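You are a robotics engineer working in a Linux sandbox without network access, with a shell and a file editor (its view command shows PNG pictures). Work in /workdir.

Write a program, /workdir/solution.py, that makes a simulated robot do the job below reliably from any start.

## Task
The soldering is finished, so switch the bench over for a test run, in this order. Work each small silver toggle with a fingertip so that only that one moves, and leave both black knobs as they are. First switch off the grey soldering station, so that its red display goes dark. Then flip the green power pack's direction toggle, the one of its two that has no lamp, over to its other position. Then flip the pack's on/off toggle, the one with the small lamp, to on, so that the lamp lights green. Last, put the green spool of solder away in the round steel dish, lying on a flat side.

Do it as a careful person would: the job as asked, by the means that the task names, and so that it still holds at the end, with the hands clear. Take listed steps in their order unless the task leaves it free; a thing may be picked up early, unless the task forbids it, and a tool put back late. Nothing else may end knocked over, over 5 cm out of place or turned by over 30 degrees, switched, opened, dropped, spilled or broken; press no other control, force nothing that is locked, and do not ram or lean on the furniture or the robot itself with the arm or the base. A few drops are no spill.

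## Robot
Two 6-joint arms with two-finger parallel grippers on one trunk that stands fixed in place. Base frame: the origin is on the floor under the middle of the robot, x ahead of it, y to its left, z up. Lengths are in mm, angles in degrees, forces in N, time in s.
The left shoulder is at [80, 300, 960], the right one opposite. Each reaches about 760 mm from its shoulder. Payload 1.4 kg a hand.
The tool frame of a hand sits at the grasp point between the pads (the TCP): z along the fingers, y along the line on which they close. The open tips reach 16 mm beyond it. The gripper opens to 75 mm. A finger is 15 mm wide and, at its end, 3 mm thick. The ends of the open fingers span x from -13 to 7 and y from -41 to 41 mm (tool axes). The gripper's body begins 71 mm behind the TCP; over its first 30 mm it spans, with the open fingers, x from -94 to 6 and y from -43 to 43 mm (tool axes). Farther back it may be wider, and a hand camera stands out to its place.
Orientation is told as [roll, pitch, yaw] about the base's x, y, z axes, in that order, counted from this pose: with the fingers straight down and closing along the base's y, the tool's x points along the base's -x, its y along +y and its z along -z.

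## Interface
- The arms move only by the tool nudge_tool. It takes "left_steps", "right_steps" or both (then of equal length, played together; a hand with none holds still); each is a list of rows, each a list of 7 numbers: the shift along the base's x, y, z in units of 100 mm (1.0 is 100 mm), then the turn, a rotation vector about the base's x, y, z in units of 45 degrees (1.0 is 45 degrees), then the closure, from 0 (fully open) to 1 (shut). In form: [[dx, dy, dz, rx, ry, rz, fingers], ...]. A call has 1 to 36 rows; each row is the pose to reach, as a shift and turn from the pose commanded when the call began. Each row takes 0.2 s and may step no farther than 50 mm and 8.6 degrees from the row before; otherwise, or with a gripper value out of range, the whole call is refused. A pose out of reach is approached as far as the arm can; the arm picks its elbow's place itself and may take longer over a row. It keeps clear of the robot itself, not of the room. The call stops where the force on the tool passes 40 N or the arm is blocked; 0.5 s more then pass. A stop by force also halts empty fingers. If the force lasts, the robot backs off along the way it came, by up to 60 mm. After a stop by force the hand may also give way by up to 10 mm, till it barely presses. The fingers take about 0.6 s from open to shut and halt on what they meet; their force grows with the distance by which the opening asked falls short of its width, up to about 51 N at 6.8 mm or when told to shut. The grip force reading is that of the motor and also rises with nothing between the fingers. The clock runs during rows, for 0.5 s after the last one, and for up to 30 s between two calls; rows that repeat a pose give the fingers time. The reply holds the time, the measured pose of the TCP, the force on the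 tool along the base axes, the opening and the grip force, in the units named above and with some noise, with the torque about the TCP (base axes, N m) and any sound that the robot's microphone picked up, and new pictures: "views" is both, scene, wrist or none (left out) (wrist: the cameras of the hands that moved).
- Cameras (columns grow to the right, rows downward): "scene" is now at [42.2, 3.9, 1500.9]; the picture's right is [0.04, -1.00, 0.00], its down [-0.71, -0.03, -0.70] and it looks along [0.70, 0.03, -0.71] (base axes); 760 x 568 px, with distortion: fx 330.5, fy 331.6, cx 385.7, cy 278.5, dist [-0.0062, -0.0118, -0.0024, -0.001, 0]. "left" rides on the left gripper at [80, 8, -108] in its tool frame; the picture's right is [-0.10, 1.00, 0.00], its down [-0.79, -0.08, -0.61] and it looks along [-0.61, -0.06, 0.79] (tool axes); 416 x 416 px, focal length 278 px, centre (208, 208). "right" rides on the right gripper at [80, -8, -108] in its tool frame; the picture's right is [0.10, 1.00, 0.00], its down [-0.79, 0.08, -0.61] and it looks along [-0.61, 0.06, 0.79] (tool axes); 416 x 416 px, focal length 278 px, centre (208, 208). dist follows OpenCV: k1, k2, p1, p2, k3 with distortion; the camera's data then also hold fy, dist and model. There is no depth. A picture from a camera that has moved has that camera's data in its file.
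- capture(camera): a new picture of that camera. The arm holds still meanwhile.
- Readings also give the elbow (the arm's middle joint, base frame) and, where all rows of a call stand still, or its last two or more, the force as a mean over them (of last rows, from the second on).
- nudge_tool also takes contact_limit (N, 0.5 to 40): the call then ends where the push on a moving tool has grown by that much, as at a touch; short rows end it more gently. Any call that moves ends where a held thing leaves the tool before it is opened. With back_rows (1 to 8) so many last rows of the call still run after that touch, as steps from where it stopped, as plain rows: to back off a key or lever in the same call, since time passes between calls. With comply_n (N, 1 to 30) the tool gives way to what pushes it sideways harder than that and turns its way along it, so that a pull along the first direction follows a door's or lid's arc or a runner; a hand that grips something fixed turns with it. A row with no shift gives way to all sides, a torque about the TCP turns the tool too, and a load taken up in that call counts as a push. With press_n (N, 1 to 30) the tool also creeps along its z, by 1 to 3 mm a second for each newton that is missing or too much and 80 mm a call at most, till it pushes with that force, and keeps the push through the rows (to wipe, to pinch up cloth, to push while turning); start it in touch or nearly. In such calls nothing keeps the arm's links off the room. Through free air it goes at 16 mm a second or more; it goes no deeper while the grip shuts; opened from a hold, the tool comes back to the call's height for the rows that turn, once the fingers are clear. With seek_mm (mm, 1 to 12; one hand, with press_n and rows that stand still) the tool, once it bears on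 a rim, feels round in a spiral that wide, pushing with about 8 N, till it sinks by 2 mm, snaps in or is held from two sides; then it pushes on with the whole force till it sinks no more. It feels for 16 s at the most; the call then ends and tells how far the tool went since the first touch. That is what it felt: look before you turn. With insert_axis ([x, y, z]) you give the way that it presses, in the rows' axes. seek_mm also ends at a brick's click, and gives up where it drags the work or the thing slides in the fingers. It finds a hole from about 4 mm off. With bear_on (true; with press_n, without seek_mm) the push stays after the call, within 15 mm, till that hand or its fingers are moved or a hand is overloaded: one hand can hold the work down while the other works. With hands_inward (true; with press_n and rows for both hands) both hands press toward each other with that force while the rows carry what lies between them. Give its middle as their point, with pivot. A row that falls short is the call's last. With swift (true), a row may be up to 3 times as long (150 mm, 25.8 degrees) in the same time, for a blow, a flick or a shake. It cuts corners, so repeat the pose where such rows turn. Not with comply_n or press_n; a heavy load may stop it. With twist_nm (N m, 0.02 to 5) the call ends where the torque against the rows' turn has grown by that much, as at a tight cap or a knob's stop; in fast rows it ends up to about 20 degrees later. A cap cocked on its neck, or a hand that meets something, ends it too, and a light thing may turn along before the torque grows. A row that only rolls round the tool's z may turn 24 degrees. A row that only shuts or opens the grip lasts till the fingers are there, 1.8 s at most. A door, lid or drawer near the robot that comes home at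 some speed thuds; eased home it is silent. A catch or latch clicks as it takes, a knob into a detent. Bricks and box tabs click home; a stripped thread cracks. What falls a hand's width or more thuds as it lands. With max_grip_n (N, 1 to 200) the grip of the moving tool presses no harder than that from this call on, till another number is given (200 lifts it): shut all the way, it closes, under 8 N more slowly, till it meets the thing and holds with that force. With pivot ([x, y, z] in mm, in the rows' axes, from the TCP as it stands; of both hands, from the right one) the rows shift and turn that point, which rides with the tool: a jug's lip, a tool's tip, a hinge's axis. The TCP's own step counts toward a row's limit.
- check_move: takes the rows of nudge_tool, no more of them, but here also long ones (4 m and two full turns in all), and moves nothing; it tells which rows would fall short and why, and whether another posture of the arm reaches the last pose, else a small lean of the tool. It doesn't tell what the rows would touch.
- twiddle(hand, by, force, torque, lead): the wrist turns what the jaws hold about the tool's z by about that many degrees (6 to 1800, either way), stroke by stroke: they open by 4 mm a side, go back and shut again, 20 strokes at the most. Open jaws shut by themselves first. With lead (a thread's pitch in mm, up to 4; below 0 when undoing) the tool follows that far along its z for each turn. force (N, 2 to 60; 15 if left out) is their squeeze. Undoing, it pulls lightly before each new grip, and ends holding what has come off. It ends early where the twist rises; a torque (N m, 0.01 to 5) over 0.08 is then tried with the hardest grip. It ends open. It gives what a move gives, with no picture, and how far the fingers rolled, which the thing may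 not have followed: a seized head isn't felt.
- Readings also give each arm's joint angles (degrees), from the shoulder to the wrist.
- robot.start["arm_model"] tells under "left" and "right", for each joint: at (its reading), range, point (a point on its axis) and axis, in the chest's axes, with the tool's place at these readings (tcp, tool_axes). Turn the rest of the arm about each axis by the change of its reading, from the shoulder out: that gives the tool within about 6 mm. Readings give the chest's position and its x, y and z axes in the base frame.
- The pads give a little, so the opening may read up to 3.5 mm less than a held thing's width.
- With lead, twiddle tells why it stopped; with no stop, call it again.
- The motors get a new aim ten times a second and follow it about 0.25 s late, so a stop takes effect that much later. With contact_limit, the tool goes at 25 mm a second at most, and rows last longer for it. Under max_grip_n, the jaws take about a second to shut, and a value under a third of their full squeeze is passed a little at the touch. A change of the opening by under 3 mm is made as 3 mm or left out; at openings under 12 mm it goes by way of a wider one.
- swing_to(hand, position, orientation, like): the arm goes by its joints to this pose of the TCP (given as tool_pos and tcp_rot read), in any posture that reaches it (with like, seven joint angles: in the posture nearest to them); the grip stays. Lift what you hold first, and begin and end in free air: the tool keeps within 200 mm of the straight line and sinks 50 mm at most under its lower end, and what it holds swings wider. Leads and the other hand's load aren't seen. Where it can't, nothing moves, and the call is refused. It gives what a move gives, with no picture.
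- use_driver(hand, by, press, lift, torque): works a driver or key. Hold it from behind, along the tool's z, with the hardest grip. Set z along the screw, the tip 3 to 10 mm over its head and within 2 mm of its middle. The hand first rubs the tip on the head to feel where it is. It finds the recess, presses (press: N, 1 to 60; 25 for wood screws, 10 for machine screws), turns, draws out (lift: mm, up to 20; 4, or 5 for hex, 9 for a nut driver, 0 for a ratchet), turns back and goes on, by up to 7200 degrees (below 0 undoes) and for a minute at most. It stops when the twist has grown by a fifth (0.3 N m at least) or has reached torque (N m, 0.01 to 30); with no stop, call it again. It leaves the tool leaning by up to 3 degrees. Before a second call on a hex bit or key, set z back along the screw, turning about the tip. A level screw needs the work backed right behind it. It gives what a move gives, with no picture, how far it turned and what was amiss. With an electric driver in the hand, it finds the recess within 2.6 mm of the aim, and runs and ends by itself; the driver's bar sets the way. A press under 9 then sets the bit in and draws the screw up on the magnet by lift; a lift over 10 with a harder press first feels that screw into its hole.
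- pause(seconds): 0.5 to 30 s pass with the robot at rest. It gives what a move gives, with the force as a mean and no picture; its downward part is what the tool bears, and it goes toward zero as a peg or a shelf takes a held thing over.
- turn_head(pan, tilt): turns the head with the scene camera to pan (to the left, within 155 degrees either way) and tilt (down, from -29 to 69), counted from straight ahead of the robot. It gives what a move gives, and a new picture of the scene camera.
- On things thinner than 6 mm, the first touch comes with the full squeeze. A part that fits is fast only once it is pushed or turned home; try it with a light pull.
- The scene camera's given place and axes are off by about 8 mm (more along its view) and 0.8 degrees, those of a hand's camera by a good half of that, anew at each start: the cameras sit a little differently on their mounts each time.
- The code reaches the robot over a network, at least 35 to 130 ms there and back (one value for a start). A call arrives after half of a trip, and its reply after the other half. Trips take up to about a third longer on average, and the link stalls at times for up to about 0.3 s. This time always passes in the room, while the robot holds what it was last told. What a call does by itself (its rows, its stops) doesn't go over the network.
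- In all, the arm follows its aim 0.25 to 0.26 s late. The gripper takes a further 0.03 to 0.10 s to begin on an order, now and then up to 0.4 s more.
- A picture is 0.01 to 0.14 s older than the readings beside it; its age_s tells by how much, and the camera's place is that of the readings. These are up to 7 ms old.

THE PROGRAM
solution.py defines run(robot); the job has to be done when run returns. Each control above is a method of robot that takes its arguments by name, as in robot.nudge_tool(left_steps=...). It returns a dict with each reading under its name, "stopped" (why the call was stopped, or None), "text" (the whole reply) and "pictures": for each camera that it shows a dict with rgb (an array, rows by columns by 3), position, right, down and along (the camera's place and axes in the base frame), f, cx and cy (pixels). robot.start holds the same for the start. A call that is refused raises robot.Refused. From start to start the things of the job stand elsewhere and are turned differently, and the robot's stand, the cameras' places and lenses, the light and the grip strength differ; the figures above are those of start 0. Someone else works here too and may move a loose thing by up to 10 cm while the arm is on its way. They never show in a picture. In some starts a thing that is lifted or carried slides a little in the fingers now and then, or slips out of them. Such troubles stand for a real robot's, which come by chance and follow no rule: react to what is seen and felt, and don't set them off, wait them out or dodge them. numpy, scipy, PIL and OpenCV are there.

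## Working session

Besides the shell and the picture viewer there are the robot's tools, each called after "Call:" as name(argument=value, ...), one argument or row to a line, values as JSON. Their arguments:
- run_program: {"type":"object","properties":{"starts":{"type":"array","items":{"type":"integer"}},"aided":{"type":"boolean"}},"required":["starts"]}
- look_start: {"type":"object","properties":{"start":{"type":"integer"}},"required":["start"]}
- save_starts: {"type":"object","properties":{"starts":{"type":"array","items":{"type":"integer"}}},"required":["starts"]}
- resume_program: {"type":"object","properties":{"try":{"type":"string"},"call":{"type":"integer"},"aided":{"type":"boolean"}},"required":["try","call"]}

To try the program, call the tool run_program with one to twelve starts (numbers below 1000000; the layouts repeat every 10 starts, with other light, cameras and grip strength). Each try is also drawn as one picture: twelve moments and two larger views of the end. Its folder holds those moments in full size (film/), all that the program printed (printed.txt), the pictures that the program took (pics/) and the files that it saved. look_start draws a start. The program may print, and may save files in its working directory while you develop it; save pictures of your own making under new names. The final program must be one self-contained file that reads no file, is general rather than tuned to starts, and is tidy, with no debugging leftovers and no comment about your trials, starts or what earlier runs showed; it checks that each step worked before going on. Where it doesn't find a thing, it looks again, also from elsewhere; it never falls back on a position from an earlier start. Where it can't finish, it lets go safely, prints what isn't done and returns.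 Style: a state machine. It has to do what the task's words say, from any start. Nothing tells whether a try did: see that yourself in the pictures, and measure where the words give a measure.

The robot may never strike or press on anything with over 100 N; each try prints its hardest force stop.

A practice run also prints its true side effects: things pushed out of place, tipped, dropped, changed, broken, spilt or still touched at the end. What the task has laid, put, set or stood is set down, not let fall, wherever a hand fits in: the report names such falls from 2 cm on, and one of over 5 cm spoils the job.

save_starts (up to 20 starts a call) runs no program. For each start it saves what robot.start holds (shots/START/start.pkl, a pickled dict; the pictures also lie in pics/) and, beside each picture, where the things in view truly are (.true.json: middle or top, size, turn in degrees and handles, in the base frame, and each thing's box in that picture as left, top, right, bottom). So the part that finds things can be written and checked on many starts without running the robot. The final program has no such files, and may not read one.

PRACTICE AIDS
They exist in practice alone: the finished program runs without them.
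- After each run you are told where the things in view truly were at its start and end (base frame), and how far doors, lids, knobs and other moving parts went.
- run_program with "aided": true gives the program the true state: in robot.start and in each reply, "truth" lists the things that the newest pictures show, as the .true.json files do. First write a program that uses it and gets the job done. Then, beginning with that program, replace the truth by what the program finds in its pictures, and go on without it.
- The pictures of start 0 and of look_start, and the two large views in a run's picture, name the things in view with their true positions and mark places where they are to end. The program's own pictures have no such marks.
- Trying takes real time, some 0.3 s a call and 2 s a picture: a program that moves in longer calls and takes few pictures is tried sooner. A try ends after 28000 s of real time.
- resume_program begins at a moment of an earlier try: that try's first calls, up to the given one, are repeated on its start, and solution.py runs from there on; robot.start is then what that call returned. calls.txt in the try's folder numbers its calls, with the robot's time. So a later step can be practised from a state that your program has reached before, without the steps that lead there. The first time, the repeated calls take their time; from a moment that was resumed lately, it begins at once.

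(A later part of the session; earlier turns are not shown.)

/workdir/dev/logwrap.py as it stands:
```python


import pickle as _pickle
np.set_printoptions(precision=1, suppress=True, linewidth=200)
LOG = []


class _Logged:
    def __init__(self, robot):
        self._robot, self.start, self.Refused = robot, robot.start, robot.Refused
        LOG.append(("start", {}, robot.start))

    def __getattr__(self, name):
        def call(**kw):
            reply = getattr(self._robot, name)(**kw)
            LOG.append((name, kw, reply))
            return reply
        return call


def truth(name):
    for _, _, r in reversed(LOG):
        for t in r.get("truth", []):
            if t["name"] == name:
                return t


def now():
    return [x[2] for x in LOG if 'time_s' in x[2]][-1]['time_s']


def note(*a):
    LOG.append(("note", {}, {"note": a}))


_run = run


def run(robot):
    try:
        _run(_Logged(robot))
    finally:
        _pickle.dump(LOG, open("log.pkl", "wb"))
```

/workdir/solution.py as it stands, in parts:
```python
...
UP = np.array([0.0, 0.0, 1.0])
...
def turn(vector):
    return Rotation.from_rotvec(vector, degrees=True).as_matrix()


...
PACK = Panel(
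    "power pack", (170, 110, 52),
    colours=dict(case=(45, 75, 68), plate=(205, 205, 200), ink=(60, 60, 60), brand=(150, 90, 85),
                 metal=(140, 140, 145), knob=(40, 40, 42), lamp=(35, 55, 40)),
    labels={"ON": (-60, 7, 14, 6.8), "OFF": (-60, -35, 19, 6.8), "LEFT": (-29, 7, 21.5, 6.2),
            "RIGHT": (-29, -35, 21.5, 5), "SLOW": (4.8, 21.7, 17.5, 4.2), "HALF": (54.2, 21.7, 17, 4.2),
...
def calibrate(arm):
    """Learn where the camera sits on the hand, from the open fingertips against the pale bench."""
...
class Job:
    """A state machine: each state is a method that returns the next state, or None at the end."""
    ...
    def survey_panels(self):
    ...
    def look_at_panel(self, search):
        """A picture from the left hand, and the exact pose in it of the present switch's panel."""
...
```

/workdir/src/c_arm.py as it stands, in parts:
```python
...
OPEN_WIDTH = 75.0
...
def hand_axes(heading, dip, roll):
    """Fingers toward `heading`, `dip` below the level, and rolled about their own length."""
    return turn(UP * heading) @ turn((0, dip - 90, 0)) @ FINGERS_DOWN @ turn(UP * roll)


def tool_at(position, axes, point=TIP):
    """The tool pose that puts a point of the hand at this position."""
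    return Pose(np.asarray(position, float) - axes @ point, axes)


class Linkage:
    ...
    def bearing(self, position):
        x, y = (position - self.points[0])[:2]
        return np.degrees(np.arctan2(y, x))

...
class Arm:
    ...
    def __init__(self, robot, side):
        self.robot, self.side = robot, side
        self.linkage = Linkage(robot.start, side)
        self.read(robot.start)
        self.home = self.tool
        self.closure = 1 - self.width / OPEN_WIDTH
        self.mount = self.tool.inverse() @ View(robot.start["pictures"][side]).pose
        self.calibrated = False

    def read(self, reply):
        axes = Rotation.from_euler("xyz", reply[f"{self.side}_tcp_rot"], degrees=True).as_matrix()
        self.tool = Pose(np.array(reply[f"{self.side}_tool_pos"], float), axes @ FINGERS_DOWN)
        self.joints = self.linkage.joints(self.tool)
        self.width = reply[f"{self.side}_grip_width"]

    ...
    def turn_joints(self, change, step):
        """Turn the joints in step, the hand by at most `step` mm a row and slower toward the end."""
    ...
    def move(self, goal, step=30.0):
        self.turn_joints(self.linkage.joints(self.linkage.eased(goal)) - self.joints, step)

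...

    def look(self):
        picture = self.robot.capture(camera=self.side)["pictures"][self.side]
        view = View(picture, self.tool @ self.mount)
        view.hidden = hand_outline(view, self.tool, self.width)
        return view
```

View /workdir/dev/v.png

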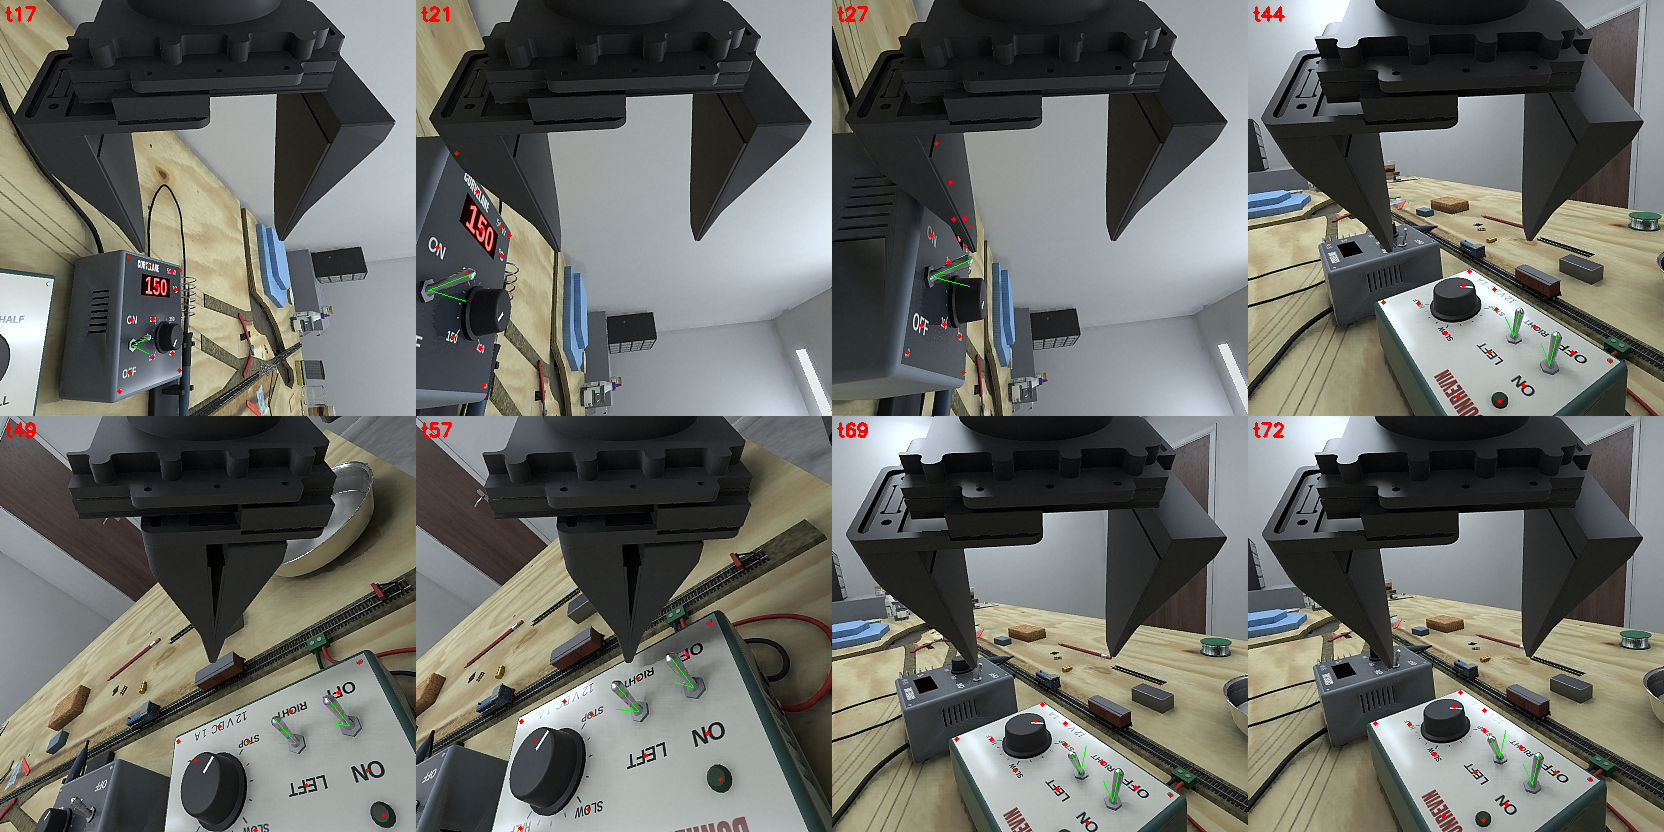

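```bash
cd /workdir && python3 - <<'EOF'
s=open('src/c_arm.py').read()
s=s.replace("self.closure = 1 - self.width / OPEN_WIDTH\n        self.mount","self.closure = 0.0\n        self.mount")
s=s.replace('''    def look(self):
''','''    def look(self):
        self.read(self.robot.pause(seconds=0.5))
''')
open('src/c_arm.py','w').write(s)
EOF
cat > dev/exp5.py <<'EOF'

def run(robot):
    job=Job(robot); arm=job.left
    job.survey_panels(); calibrate(arm); job.switches.pop(0)
    m=job.placed[PACK.name][1].p; b=arm.linkage.bearing(m)
    arm.move(tool_at(m+turn(UP*b)@(-75,0,90),hand_axes(b,52,0)))
    job.close=dict(job.placed); job.look_at_panel(True)
    import builtins
    for j,a in ((1,1.5),(2,2.5),(3,4),(0,2),(4,4),(5,5)):
        for d in (-1,-1,1,1,-1,1):
            c=np.zeros(6); c[j]=d*a; arm.turn_joints(c,10)
            print('J',j,d,arm.joints,end=' '); job.look_at_panel(False)
EOF
cat src/[a-g]_*.py dev/exp5.py dev/logwrap.py > solution.py
```

```text
(no output)
```

Call:
run_program(
  starts=[2],
  aided=true,
)

```text
start 2: the program ran to its end; ended at 148 s after 122 calls; force stops 0; side effects: none; picture: runs/011_start2/film.png
truly, at the start (base frame, mm): direction switch middle [611.0, 42.0, 914.0], turned to -0.0 degrees (shut 0.0, open 40.0); power pack switch middle [580.0, 42.0, 914.0], turned to -0.0 degrees (shut 0.0, open 40.0); spool of solder middle [740.0, -391.0, 866.0], turned 128.0 degrees; parts dish top [553.0, -203.0, 864.0], turned -169.0 degrees; power pack cord middle [538.0, 298.0, 863.0]; steel parts dish middle [553.0, -203.0, 871.0], turned -169.0 degrees; power pack plug middle [520.0, 448.0, 960.0], turned 0.0 degrees; soldering station plug middle [630.0, 448.0, 960.0], turned 0.0 degrees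; soldering station cord middle [690.0, 303.0, 862.0]; red feeder wire middle [546.0, 3.0, 854.0]; steel gluing weight middle [700.0, -150.0, 860.0], turned 0.0 degrees; black feeder wire middle [568.0, -4.0, 854.0]; power pack middle [640.0, 60.0, 876.0], turned 0.0 degrees; throttle knob middle [670.0, 58.0, 911.0], turned to 0.0 degrees (shut 0.0, open 270.0); brown box van middle [700.0, -69.0, 869.0], turned 0.0 degrees; medium track section middle [780.0, -215.0, 851.0], turned 0.0 degrees
truly, at the end (base frame, mm): soldering station switch middle [797.0, 61.0, 932.0], turned to 40.0 degrees (shut 0.0, open 40.0); direction switch middle [611.0, 42.0, 914.0], turned to -0.0 degrees (shut 0.0, open 40.0); power pack switch middle [580.0, 42.0, 914.0], turned to -0.0 degrees (shut 0.0, open 40.0); spool of solder middle [740.0, -391.0, 866.0], turned 128.0 degrees; parts dish top [553.0, -203.0, 864.0], turned -169.0 degrees; steel parts dish middle [553.0, -203.0, 871.0], turned -169.0 degrees; throttle knob middle [670.0, 58.0, 911.0], turned to 0.0 degrees (shut 0.0, open 270.0); power pack middle [640.0, 60.0, 876.0], turned 0.0 degrees; red feeder wire middle [546.0, 3.0, 854.0]; black feeder wire middle [568.0, -4.0, 854.0]; power pack cord middle [538.0, 298.0, 863.0]; brown box van middle [700.0, -69.0, 869.0], turned 0.0 degrees; soldering station cord middle [690.0, 303.0, 862.0]; temperature knob middle [849.0, 60.0, 929.0], turned to 0.0 degrees (shut 0.0, open 270.0); soldering station middle [835.0, 80.0, 885.0], turned 0.0 degrees; steel gluing weight middle [700.0, -150.0, 860.0], turned 0.0 degrees
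truly, parts that move: direction switch turns from 0 (shut) to 40 (open) degrees: -0 at the start, -0 to -0 on the way, -0 at the end; power pack switch turns from 0 (shut) to 40 (open) degrees: -0 at the start, -0 to -0 on the way, -0 at the end; throttle knob turns from 0 (shut) to 270 (open) degrees: 0 at the start, 0 to 0 on the way, 0 at the end; temperature knob turns from 0 (shut) to 270 (open) degrees: 0 at the start, 0 to 0 on the way, 0 at the end; soldering station switch turns from 0 (shut) to 40 (open) degrees: 40 at the start, 40 to 40 on the way, 40 at the end
4.6]
J 1 1 [22.9 34.3 52.8 54.7 90.2  0.1] pose [640.6  65.9 892.9] [-1.   2.2  4.8]
J 2 -1 [23.  34.3 50.8 55.  90.3  0.2] pose [639.8  64.3 893.1] [-1.   2.3  4.8]
J 2 -1 [23.  34.6 47.3 55.3 90.2  0.1] pose [638.7  62.4 893.2] [-1.2  2.5  4.6]
J 2 1 [23.  34.7 49.3 55.6 90.3  0.1] pose [639.9  63.7 892.8] [-1.2  2.4  4.7]
J 2 1 [23.  34.4 52.1 55.3 90.2  0.1] pose [640.5  65.4 892.5] [-0.9  2.3  4.8]
J 2 -1 [22.9 34.7 49.  55.9 90.3  0.1] pose [639.9  64.7 892.7] [-1.1  2.4  4.7]
J 2 1 [22.9 34.3 53.2 54.8 90.1  0.1] pose [640.8  66.3 892.8] [-0.9  2.2  4.9]
J 3 -1 [23.  34.3 52.7 51.6 90.2  0.1] pose [640.1  63.1 892.9] [-1.3  2.4  4.6]
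J 3 -1 [22.9 34.3 52.4 47.5 90.   0.1] pose [639.3  60.9 892.8] [-1.5  2.4  4.6]
J 3 1 [23.  34.4 51.8 51.4 90.1  0. ] pose [639.6  62.6 892.9] [-1.2  2.6  4.5]
J 3 1 [23.1 34.4 52.2 55.3 90.2  0. ] pose [640.1  64.8 892.6] [-0.8  2.3  4.8]
J 3 -1 [23.  34.4 52.1 51.3 90.2  0.1] pose [639.8  62.8 892.8] [-1.3  2.3  4.7]
J 3 1 [23.  34.5 52.1 55.5 90.3  0.2] pose [640.5  65.7 892.5] [-0.9  2.3  4.8]
J 0 -1 [21.2 34.6 51.8 55.6 90.3  0.1] pose [642.   66.1 893.1] [-0.9  2.3  4.9]
J 0 -1 [19.2 34.7 51.7 55.8 90.2  0.1] pose [643.6  64.9 894. ] [-0.9  2.4  4.8]
J 0 1 [21.  34.6 51.4 55.9 90.1  0.1] pose [641.3  63.9 893.4] [-1.   2.3  4.7]
J 0 1 [22.8 34.5 51.6 55.8 90.   0.1] pose [640.3  64.1 892.5] [-0.9  2.3  4.7]
J 0 -1 [21.1 34.6 51.6 55.8 90.1  0.1] pose [642.2  66.4 893.1] [-0.8  2.3  5. ]
J 0 1 [22.9 34.6 51.7 55.8 90.1  0.1] pose [640.1  65.1 892.7] [-0.9  2.3  4.7]
J 4 -1 [22.9 34.3 52.9 55.  86.4  0.1] pose [638.5  65.1 892.1] [-0.9  2.5  4.7]
J 4 -1 [22.9 34.5 52.1 55.5 82.3  0.1] pose [636.5  65.2 890.5] [-0.7  3.   4.7]
J 4 1 [22.9 34.5 52.1 55.3 86.1  0.1] pose [638.5  65.6 891.6] [-0.8  2.6  4.7]
J 4 1 [22.9 34.5 52.4 55.2 90.   0.1] pose [640.2  65.8 892.8] [-0.8  2.3  4.8]
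J 4 -1 [23.  34.4 52.3 55.2 86.1  0. ] pose [638.4  65.4 891.9] [-0.8  2.6  4.7]
J 4 1 [22.9 34.4 52.  55.4 89.8  0. ] pose [640.5  65.7 892.3] [-0.9  2.3  4.8]
J 5 -1 [23.  34.4 52.1 55.1 89.9 -4.9] pose [640.1  64.8 892.4] [-0.8  2.3  4.7]
J 5 -1 [23.  34.5 51.8 55.4 90.1 -9.6] pose [639.9  65.  892.8] [-0.8  2.3  4.7]
J 5 1 [23.  34.5 52.3 55.  90.  -5.1] pose [639.9  65.1 893. ] [-1.   2.4  4.7]
J 5 1 [22.9 34.4 52.2 55.3 90.  -0.1] pose [640.4  65.3 892.5] [-0.9  2.3  4.8]
J 5 -1 [23.  34.5 52.2 55.4 90.1 -4.7] pose [640.1  64.9 892.6] [-0.8  2.3  4.7]
J 5 1 [22.9 34.5 52.2 55.4 90.2 -0.1] pose [640.7  65.8 892.7] [-0.9  2.3  4.8]
```

```bash
cd /workdir && cut -c1-200 runs/011_start2/printed.txt
```

```text
scene power pack 0.6466242074966431 [613.8  64.3 930. ] 0.0
scene soldering station 0.6377972364425659 [802.1  84.  948. ] 0.0
mount [  3.1   3.  -12.6] [ 0.   0.2 -0.  -0.2] 2
search 0.5199982523918152 [640.9  64.6 890. ]
pose [640.1  64.8 892.8] [-1.   2.3  4.6]
J 1 -1 [23.  33.  52.3 55.4 90.2  0.1] pose [639.9  64.  892.5] [-1.   2.3  4.6]
J 1 -1 [22.9 31.4 52.2 55.7 90.2  0.1] pose [639.5  64.2 892. ] [-1.2  2.3  4.7]
J 1 1 [22.9 33.1 52.1 55.5 90.3  0.1] pose [640.2  64.8 892.3] [-1.   2.3  4.7]
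J 1 1 [23.  34.4 51.9 55.8 90.3  0.1] pose [640.5  65.7 892.7] [-0.9  2.2  4.8]
J 1 -1 [23.1 33.1 52.8 54.8 90.4  0.1] pose [639.7  64.  892.6] [-1.   2.3  4.6]
J 1 1 [22.9 34.3 52.8 54.7 90.2  0.1] pose [640.6  65.9 892.9] [-1.   2.2  4.8]
J 2 -1 [23.  34.3 50.8 55.  90.3  0.2] pose [639.8  64.3 893.1] [-1.   2.3  4.8]
J 2 -1 [23.  34.6 47.3 55.3 90.2  0.1] pose [638.7  62.4 893.2] [-1.2  2.5  4.6]
J 2 1 [23.  34.7 49.3 55.6 90.3  0.1] pose [639.9  63.7 892.8] [-1.2  2.4  4.7]
J 2 1 [23.  34.4 52.1 55.3 90.2  0.1] pose [640.5  65.4 892.5] [-0.9  2.3  4.8]
J 2 -1 [22.9 34.7 49.  55.9 90.3  0.1] pose [639.9  64.7 892.7] [-1.1  2.4  4.7]
J 2 1 [22.9 34.3 53.2 54.8 90.1  0.1] pose [640.8  66.3 892.8] [-0.9  2.2  4.9]
J 3 -1 [23.  34.3 52.7 51.6 90.2  0.1] pose [640.1  63.1 892.9] [-1.3  2.4  4.6]
J 3 -1 [22.9 34.3 52.4 47.5 90.   0.1] pose [639.3  60.9 892.8] [-1.5  2.4  4.6]
J 3 1 [23.  34.4 51.8 51.4 90.1  0. ] pose [639.6  62.6 892.9] [-1.2  2.6  4.5]
J 3 1 [23.1 34.4 52.2 55.3 90.2  0. ] pose [640.1  64.8 892.6] [-0.8  2.3  4.8]
J 3 -1 [23.  34.4 52.1 51.3 90.2  0.1] pose [639.8  62.8 892.8] [-1.3  2.3  4.7]
J 3 1 [23.  34.5 52.1 55.5 90.3  0.2] pose [640.5  65.7 892.5] [-0.9  2.3  4.8]
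J 0 -1 [21.2 34.6 51.8 55.6 90.3  0.1] pose [642.   66.1 893.1] [-0.9  2.3  4.9]
J 0 -1 [19.2 34.7 51.7 55.8 90.2  0.1] pose [643.6  64.9 894. ] [-0.9  2.4  4.8]
J 0 1 [21.  34.6 51.4 55.9 90.1  0.1] pose [641.3  63.9 893.4] [-1.   2.3  4.7]
J 0 1 [22.8 34.5 51.6 55.8 90.   0.1] pose [640.3  64.1 892.5] [-0.9  2.3  4.7]
J 0 -1 [21.1 34.6 51.6 55.8 90.1  0.1] pose [642.2  66.4 893.1] [-0.8  2.3  5. ]
J 0 1 [22.9 34.6 51.7 55.8 90.1  0.1] pose [640.1  65.1 892.7] [-0.9  2.3  4.7]
J 4 -1 [22.9 34.3 52.9 55.  86.4  0.1] pose [638.5  65.1 892.1] [-0.9  2.5  4.7]
J 4 -1 [22.9 34.5 52.1 55.5 82.3  0.1] pose [636.5  65.2 890.5] [-0.7  3.   4.7]
J 4 1 [22.9 34.5 52.1 55.3 86.1  0.1] pose [638.5  65.6 891.6] [-0.8  2.6  4.7]
J 4 1 [22.9 34.5 52.4 55.2 90.   0.1] pose [640.2  65.8 892.8] [-0.8  2.3  4.8]
J 4 -1 [23.  34.4 52.3 55.2 86.1  0. ] pose [638.4  65.4 891.9] [-0.8  2.6  4.7]
J 4 1 [22.9 34.4 52.  55.4 89.8  0. ] pose [640.5  65.7 892.3] [-0.9  2.3  4.8]
J 5 -1 [23.  34.4 52.1 55.1 89.9 -4.9] pose [640.1  64.8 892.4] [-0.8  2.3  4.7]
J 5 -1 [23.  34.5 51.8 55.4 90.1 -9.6] pose [639.9  65.  892.8] [-0.8  2.3  4.7]
J 5 1 [23.  34.5 52.3 55.  90.  -5.1] pose [639.9  65.1 893. ] [-1.   2.4  4.7]
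J 5 1 [22.9 34.4 52.2 55.3 90.  -0.1] pose [640.4  65.3 892.5] [-0.9  2.3  4.8]
J 5 -1 [23.  34.5 52.2 55.4 90.1 -4.7] pose [640.1  64.9 892.6] [-0.8  2.3  4.7]
J 5 1 [22.9 34.5 52.2 55.4 90.2 -0.1] pose [640.7  65.8 892.7] [-0.9  2.3  4.8]
```

```bash
cd /workdir && cat build.sh && wc -l src/* && cat src/a_head.py src/b_panel.py
```

```text
cd /workdir; cat src/[a-g]_*.py dev/logwrap.py > solution.py; python3 -c "import solution"
  111 src/a_head.py
  235 src/b_panel.py
  167 src/c_arm.py
  105 src/d_hand.py
   69 src/e_toggle.py
  120 src/f_spool.py
  290 src/g_job.py
 1097 total
"""Switch a model railway bench over from soldering to a test run.

Lengths are in mm and angles in degrees. A panel's frame has its origin in the
middle of its top plate, x along its lettering, y toward ON and z up.
"""
from dataclasses import dataclass
from itertools import product

import cv2
import numpy as np
from scipy.optimize import least_squares, minimize
from scipy.spatial.transform import Rotation

UP = np.array([0.0, 0.0, 1.0])


class Trouble(Exception):
    """A step could not be done; the text says why."""


# ---------------------------------------------------------------- geometry

def turn(vector):
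    return Rotation.from_rotvec(vector, degrees=True).as_matrix()


def turn_between(start, end):
    return Rotation.from_matrix(end @ start.T).as_rotvec(degrees=True)


def ring(radius, z=0.0, count=36):
    a = np.linspace(0, 2 * np.pi, count, endpoint=False)
    return np.column_stack([radius * np.cos(a), radius * np.sin(a), np.full(count, z)])


@dataclass
class Pose:
    """A frame: its origin and its axes (as columns)."""
    p: np.ndarray
    R: np.ndarray

    def out(self, points):
        return np.asarray(points, float) @ self.R.T + self.p

    def into(self, points):
        return (np.asarray(points, float) - self.p) @ self.R

    def __matmul__(self, inner):
        left, _, right = np.linalg.svd(self.R @ inner.R)
        return Pose(self.out(inner.p), left @ right)

    def inverse(self):
        return Pose(-self.p @ self.R, self.R.T)

    def shifted(self, by):
        return Pose(self.p + by, self.R)

    @property
    def yaw(self):
        return np.degrees(np.arctan2(self.R[1, 0], self.R[0, 0]))


def level(position, yaw=0.0):
    return Pose(np.array(position, float), turn(UP * yaw))


class View:
    """A picture with its camera. `hidden` marks the pixels that the hand covers."""

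    def __init__(self, picture, pose=None, hidden=None):
        self.rgb = np.asarray(picture["rgb"], np.float32)
        axes = np.column_stack([picture[k] for k in ("right", "down", "along")])
        self.pose = pose or Pose(np.array(picture["position"], float), axes)
        self.focal = np.array([picture["f"], picture.get("fy", picture["f"])])
        self.centre = np.array([picture["cx"], picture["cy"]]) - 0.5
        self.dist = np.array(picture.get("dist", np.zeros(5)), float)
        self.hidden = np.zeros(self.rgb.shape[:2], bool) if hidden is None else hidden

    def pixels(self, points):
        q = self.pose.into(points)
        x, y = np.moveaxis(q[..., :2] / np.maximum(q[..., 2:], 1.0), -1, 0)
        k1, k2, p1, p2, k3 = self.dist
        r = np.minimum(x * x + y * y, 3.0)
        gain = 1 + r * (k1 + r * (k2 + r * k3))
        return np.stack([x * gain + 2 * p1 * x * y + p2 * (r + 2 * x * x),
                         y * gain + 2 * p2 * x * y + p1 * (r + 2 * y * y)], -1) * self.focal + self.centre

    def on_level(self, pixels, z):
        """Where the rays through these pixels meet the level plane at height z."""
        flat = (np.reshape(pixels, (-1, 1, 2)) - self.centre) / self.focal
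        flat = cv2.undistortPoints(flat, np.eye(3), self.dist)[:, 0]
        rays = np.column_stack([flat, np.ones(len(flat))]) @ self.pose.R.T
        return self.pose.p + rays * ((z - self.pose.p[2]) / np.minimum(rays[:, 2:], -1e-3))

    def sample(self, image, points):
        """The values of an image at these points, and which of the points are in sight."""
        uv = self.pixels(points).astype(np.float32)
        grid = uv if uv.ndim == 3 else uv[None]
        values = cv2.remap(image, grid, None, cv2.INTER_LINEAR, borderMode=cv2.BORDER_REPLICATE)
        seen = cv2.remap(np.uint8(~self.hidden), grid, None, cv2.INTER_NEAREST) > 0
        return (values, seen) if uv.ndim == 3 else (values[0], seen[0])


def blur(image, sigma):
    return cv2.GaussianBlur(image, (0, 0), sigma)


def fill_hull(image, pixels, value):
    hull = cv2.convexHull(np.int32(np.clip(pixels, -4000, 4000) * 16))
    cv2.fillConvexPoly(image, hull, value, shift=4)


# ---------------------------------------------------------------- the two control panels

LEVER_LENGTH, LEVER_RADIUS, LEVER_LEAN, LEVER_PIVOT = 19.5, 2.7, 20.0, 2.0
RIM = 4.0                       # the case shows this wide round the plate
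DRAWING_SCALE = 4               # pixels per mm


@dataclass
class Panel:
    """What a control box looks like. Marks are (x, y, width, height) on its plate."""
    name: str
    size: tuple                 # length, width and height of the case
    colours: dict
    labels: dict
    brand: tuple
    toggles: dict
    knob: tuple                 # x, y, radius, height
    vantage: tuple              # for a close look: fingertips short of and over it, the hand's dip and roll
    lamp: tuple = None
    display: tuple = None

    def __post_init__(self):
        self.half = np.array(self.size[:2]) / 2
        self.screws = [(*((self.half - 2 * RIM) * s), 3.2, 3.2) for s in product((-1, 1), repeat=2)]
        self.drawing = self.draw()
        self.marks = [*self.labels.values(), self.brand, self.lamp or self.display,
                      *[(x, y, 8, 8) for x, y, _, _ in self.screws]]

    def draw(self):
        """The top of the box, seen from above, with y growing downward."""
        canvas = np.empty((*(2 * self.half[::-1] * DRAWING_SCALE).astype(int), 3), np.float32)
        canvas[:] = self.colours["case"]

        def paint(mark, colour, shape=np.ones((2, 2))):
            size = np.int32(np.round(np.array(mark[2:]) * DRAWING_SCALE))
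            x, y = np.int32(np.round((mark[:2] + self.half) * DRAWING_SCALE - size / 2))
            cover = cv2.resize(np.float32(shape[::-1]), size, interpolation=cv2.INTER_AREA)
            area = canvas[y:y + size[1], x:x + size[0]]
            area += cover[..., None] * (self.colours[colour] - area)

        disc = cv2.circle(np.zeros((201, 201)), (100, 100), 100, 1, -1)
        paint((0, 0, *(2 * self.half - 2 * RIM)), "plate")
        for text, mark in self.labels.items():
            paint(mark, "ink", lettering(text))
        paint(self.brand, "brand")
        for mark in self.screws:
            paint(mark, "metal", disc)
        for x, y in self.toggles.values():
            paint((x, y, 10, 10), "metal", disc)
        x, y, radius, _ = self.knob
        paint((x, y, 2 * radius, 2 * radius), "knob", disc)
        if self.lamp:
            paint(self.lamp, "lamp", disc)
        if self.display:
            paint(self.display, "display")
        return canvas

    def lever(self, toggle, side, along):
        """Points on the axis of a lever that leans toward +y (side 1) or -y (side -1)."""
        lean = np.radians(LEVER_LEAN * side)
        return (*self.toggles[toggle], LEVER_PIVOT) + np.outer(along, (0, np.sin(lean), np.cos(lean)))


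def lettering(text):
    sheet = np.zeros((120, 80 * len(text)), np.uint8)
    cv2.putText(sheet, text, (10, 95), cv2.FONT_HERSHEY_SIMPLEX, 3, 1, 11)
    x, y, w, h = cv2.boundingRect(sheet)
    return sheet[y:y + h, x:x + w]


PACK = Panel(
    "power pack", (170, 110, 52),
    colours=dict(case=(45, 75, 68), plate=(205, 205, 200), ink=(60, 60, 60), brand=(150, 90, 85),
                 metal=(140, 140, 145), knob=(40, 40, 42), lamp=(35, 55, 40)),
    labels={"ON": (-60, 7, 14, 6.8), "OFF": (-60, -35, 19, 6.8), "LEFT": (-29, 7, 21.5, 6.2),
            "RIGHT": (-29, -35, 21.5, 5), "SLOW": (4.8, 21.7, 17.5, 4.2), "HALF": (54.2, 21.7, 17, 4.2),
            "STOP": (5.4, -26, 17.2, 4.4), "FULL": (55, -26, 17, 4.4), "12 V DC 1 A": (31, -45, 53, 6.5)},
    brand=(-44.5, 40.7, 40, 10), lamp=(-60, 24, 9, 9),
    toggles={"power": (-60, -14), "direction": (-29, -14)}, knob=(30, -2, 21, 20), vantage=(50, 80, 55, 0))

STATION = Panel(
    "soldering station", (115, 130, 70),
    colours=dict(case=(115, 120, 130), plate=(72, 75, 84), ink=(215, 215, 215), brand=(175, 175, 180),
                 metal=(150, 150, 155), knob=(30, 30, 32), display=(110, 25, 25)),
    labels={"ON": (-39, -1, 14.5, 7), "OFF": (-38, -45, 18, 7), "C": (39.5, 32, 6.5, 7.5),
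            "50 W": (29, 53, 20, 6), "250": (-5.3, -1.3, 11, 4.4), "150": (-3.8, -37.3, 11, 4.4),
            "450": (34, -37.3, 11.5, 4.4)},
    brand=(-17, 53.5, 38.5, 8.5), display=(-0.5, 33.3, 54, 21.5),
    toggles={"power": (-38, -23)}, knob=(14, -20, 16, 20), vantage=(90, 95, 27, -105))


def paleness(rgb):
    """Brightness, with strong colours counted as dark: lit or not, lamp and display look alike."""
    chroma = rgb.max(-1) - rgb.min(-1)
    return np.maximum(rgb.mean(-1) - 1.5 * np.maximum(chroma - 30, 0), 15).astype(np.float32)


def search_panel(view, panel, centre, reach, yaws, heights, cell):
    """The level pose at which the panel's drawing fits the picture best, and the score of the fit."""
    def channels(rgb):
        return np.dstack([np.log(rgb.mean(-1) + 25), 1.5 * np.log((rgb[..., 0] + 40) / (rgb[..., 1] + 40))])

    def detail(image, seen):
        seen = np.float32(seen)[..., None].repeat(2, -1)
        fine, broad = (blur(image * seen, s / cell) / (blur(seen, s / cell) + 1e-4) for s in (1.8, 12))
        return (fine - broad) * seen

    small = cv2.resize(panel.drawing, np.int32(2 * panel.half / cell), interpolation=cv2.INTER_AREA)
    model = detail(channels(small), np.ones(small.shape[:2]))
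    model /= np.linalg.norm(model)
    span = [np.arange(n + 2 * int(reach / cell), dtype=float) for n in model.shape[1::-1]]
    x, y = np.meshgrid(*[(s - s.mean()) * cell for s in span])
    grid, image = np.dstack([x, y, 0 * x]), channels(view.rgb)
    best = (-1.0, None)
    for z, yaw in product(heights, yaws):
        frame = level(view.on_level(view.pixels(centre), z)[0], yaw)
        found = detail(*view.sample(image, frame.out(grid)))
        energy = cv2.matchTemplate(found ** 2, np.ones_like(model), cv2.TM_CCORR)
        scores = cv2.matchTemplate(found, model, cv2.TM_CCORR) / np.sqrt(energy + 0.005 * model.size)
        _, score, _, at = cv2.minMaxLoc(scores)
        if score > best[0]:
            best = (score, level(frame.out((*((np.array(at) - int(reach / cell)) * cell), 0)), yaw))
    return best


def render_panel(view, panel, pose):
    """How the flat of the panel should look in this view, and where nothing stands before it."""
    height, width = panel.drawing.shape[:2]
    corners = np.array(list(product((-1, 1), repeat=2)))
    source = (corners + 1) / 2 * (width, height) - 0.5
    target = view.pixels(pose.out(np.column_stack([corners * panel.half, np.zeros(4)])))
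    warp = cv2.getPerspectiveTransform(np.float32(source), np.float32(target * 3 + 1))
    size = np.array(view.rgb.shape[1::-1])
    layers = np.dstack([paleness(panel.drawing), np.ones((height, width), np.float32)])
    image, inside = cv2.split(cv2.resize(cv2.warpPerspective(layers, warp, size * 3), size,
                                         interpolation=cv2.INTER_AREA))
    free = np.uint8((inside > 0.99) & ~view.hidden)
    x, y, radius, top = panel.knob
    fill_hull(free, view.pixels(pose.out(np.vstack([ring(radius + 1), ring(radius, top + 1)]) + (x, y, 0))), 0)
    return blur(image, 0.6) / (blur(inside, 0.6) + 1e-4), free


def match_marks(view, panel, pose, slack):
    """Look for each mark within `slack` pixels of its expected place: (number, pixel, score)."""
    image = np.pad(blur(paleness(view.rgb), 0.5), slack, mode="edge")
    model, free = render_panel(view, panel, pose)
    matches = []
    for number, (x, y, w, h) in enumerate(panel.marks):
        box = [(x + sx * (w / 2 + 2.5), y + sy * (h / 2 + 2.5), 0) for sx, sy in product((-1, 1), repeat=2)]
        outline = view.pixels(pose.out(box))
        mask = np.zeros_like(free)
        fill_hull(mask, outline, 1)
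        mask &= free
        if mask.sum() < max(40, 0.7 * cv2.contourArea(cv2.convexHull(np.float32(outline)))):
            continue
        left, top, width, height = cv2.boundingRect(mask)
        patch = np.s_[top:top + height, left:left + width]
        window = image[top:top + height + 2 * slack, left:left + width + 2 * slack]
        scores = cv2.matchTemplate(window, model[patch], cv2.TM_CCOEFF_NORMED, mask=mask[patch])
        scores = np.nan_to_num(scores, nan=0, posinf=0, neginf=0)
        _, score, _, (i, j) = cv2.minMaxLoc(scores)
        if score > 0.5 and 0 < min(i, j) and max(i, j) < 2 * slack:
            shift = np.array([i + peak(scores[j, i - 1:i + 2]), j + peak(scores[j - 1:j + 2, i])]) - slack
            matches.append((number, view.pixels(pose.out((x, y, 0))) + shift, score))
    return matches


def peak(three):
    a, b, c = three
    return 0.5 * (a - c) / min(a - 2 * b + c, -1e-6)


def track_panel(view, panel, guess):
    """The panel's exact pose in a close view, from its marks; None where they do not agree."""
    def moved(x):
        return Pose(guess.p + x[:3], turn(x[3:]) @ guess.R)

    x = np.zeros(6)
    for slack in (12, 6, 3):
        matches = match_marks(view, panel, moved(x), slack)
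        if len(matches) < 5:
            return None
        points = np.array([(*panel.marks[m[0]][:2], 0) for m in matches])
        pixels = np.array([m[1] for m in matches])

        def misses(x):
            return view.pixels(moved(x).out(points)) - pixels

        for scale in (slack / 3, 0.6):
            x = least_squares(lambda x: np.r_[misses(x).ravel(), x[:3] / 60, x[3:] / 12], x,
                              loss="cauchy", f_scale=scale).x
    good = points[np.linalg.norm(misses(x), axis=1) < 1.5]
    if len(good) < max(5, 0.6 * len(points)) or np.ptp(good[:, :2], axis=0).min() < 25:
        return None
    return moved(x)



def colours_at(view, pose, mark, share):
    """Colours from the middle `share` of a mark; Trouble where too little of it is in sight."""
    x, y, w, h = mark
    grid = np.array([(x + u * w * share, y + v * h * share, 0.5)
                     for u, v in product(np.linspace(-0.5, 0.5, 15), repeat=2)])
    colours, seen = view.sample(view.rgb, pose.out(grid))
    if seen.mean() < 0.8:
        raise Trouble("its light is out of sight")
    return colours[seen]


def display_is_lit(view, pose):
    red, green, _ = colours_at(view, pose, STATION.display, 0.85).T
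    return np.mean((red > 100) & (red > 1.4 * green)) > 0.04


def lamp_is_lit(view, pose):
    red, green, _ = np.median(colours_at(view, pose, PACK.lamp, 0.45), axis=0)
    return green > 150 and green > red + 15


def lean_of(view, panel, pose, toggle):
    """The side (1 or -1) to which a lever leans: where its outline stands out on the plain plate."""
    grey = blur(view.rgb.mean(-1), 0.8)
    edges = np.hypot(*np.gradient(grey))
    strength = {}
    for side in (-1, 1):
        shaft = panel.lever(toggle, side, (14, LEVER_LENGTH + LEVER_RADIUS))[:, None] + ring(LEVER_RADIUS + 0.5, count=8)
        mask = np.zeros(grey.shape, np.uint8)
        fill_hull(mask, view.pixels(pose.out(shaft.reshape(-1, 3))), 1)
        strength[side] = cv2.mean(edges, mask & ~view.hidden)[0]
    print('lean', toggle, strength)
    side = max(strength, key=strength.get)
    if not strength[side] > 1.5 * strength[-side] > 0:
        raise Trouble(f"it cannot be seen which way the {toggle} toggle leans")
    return side
```

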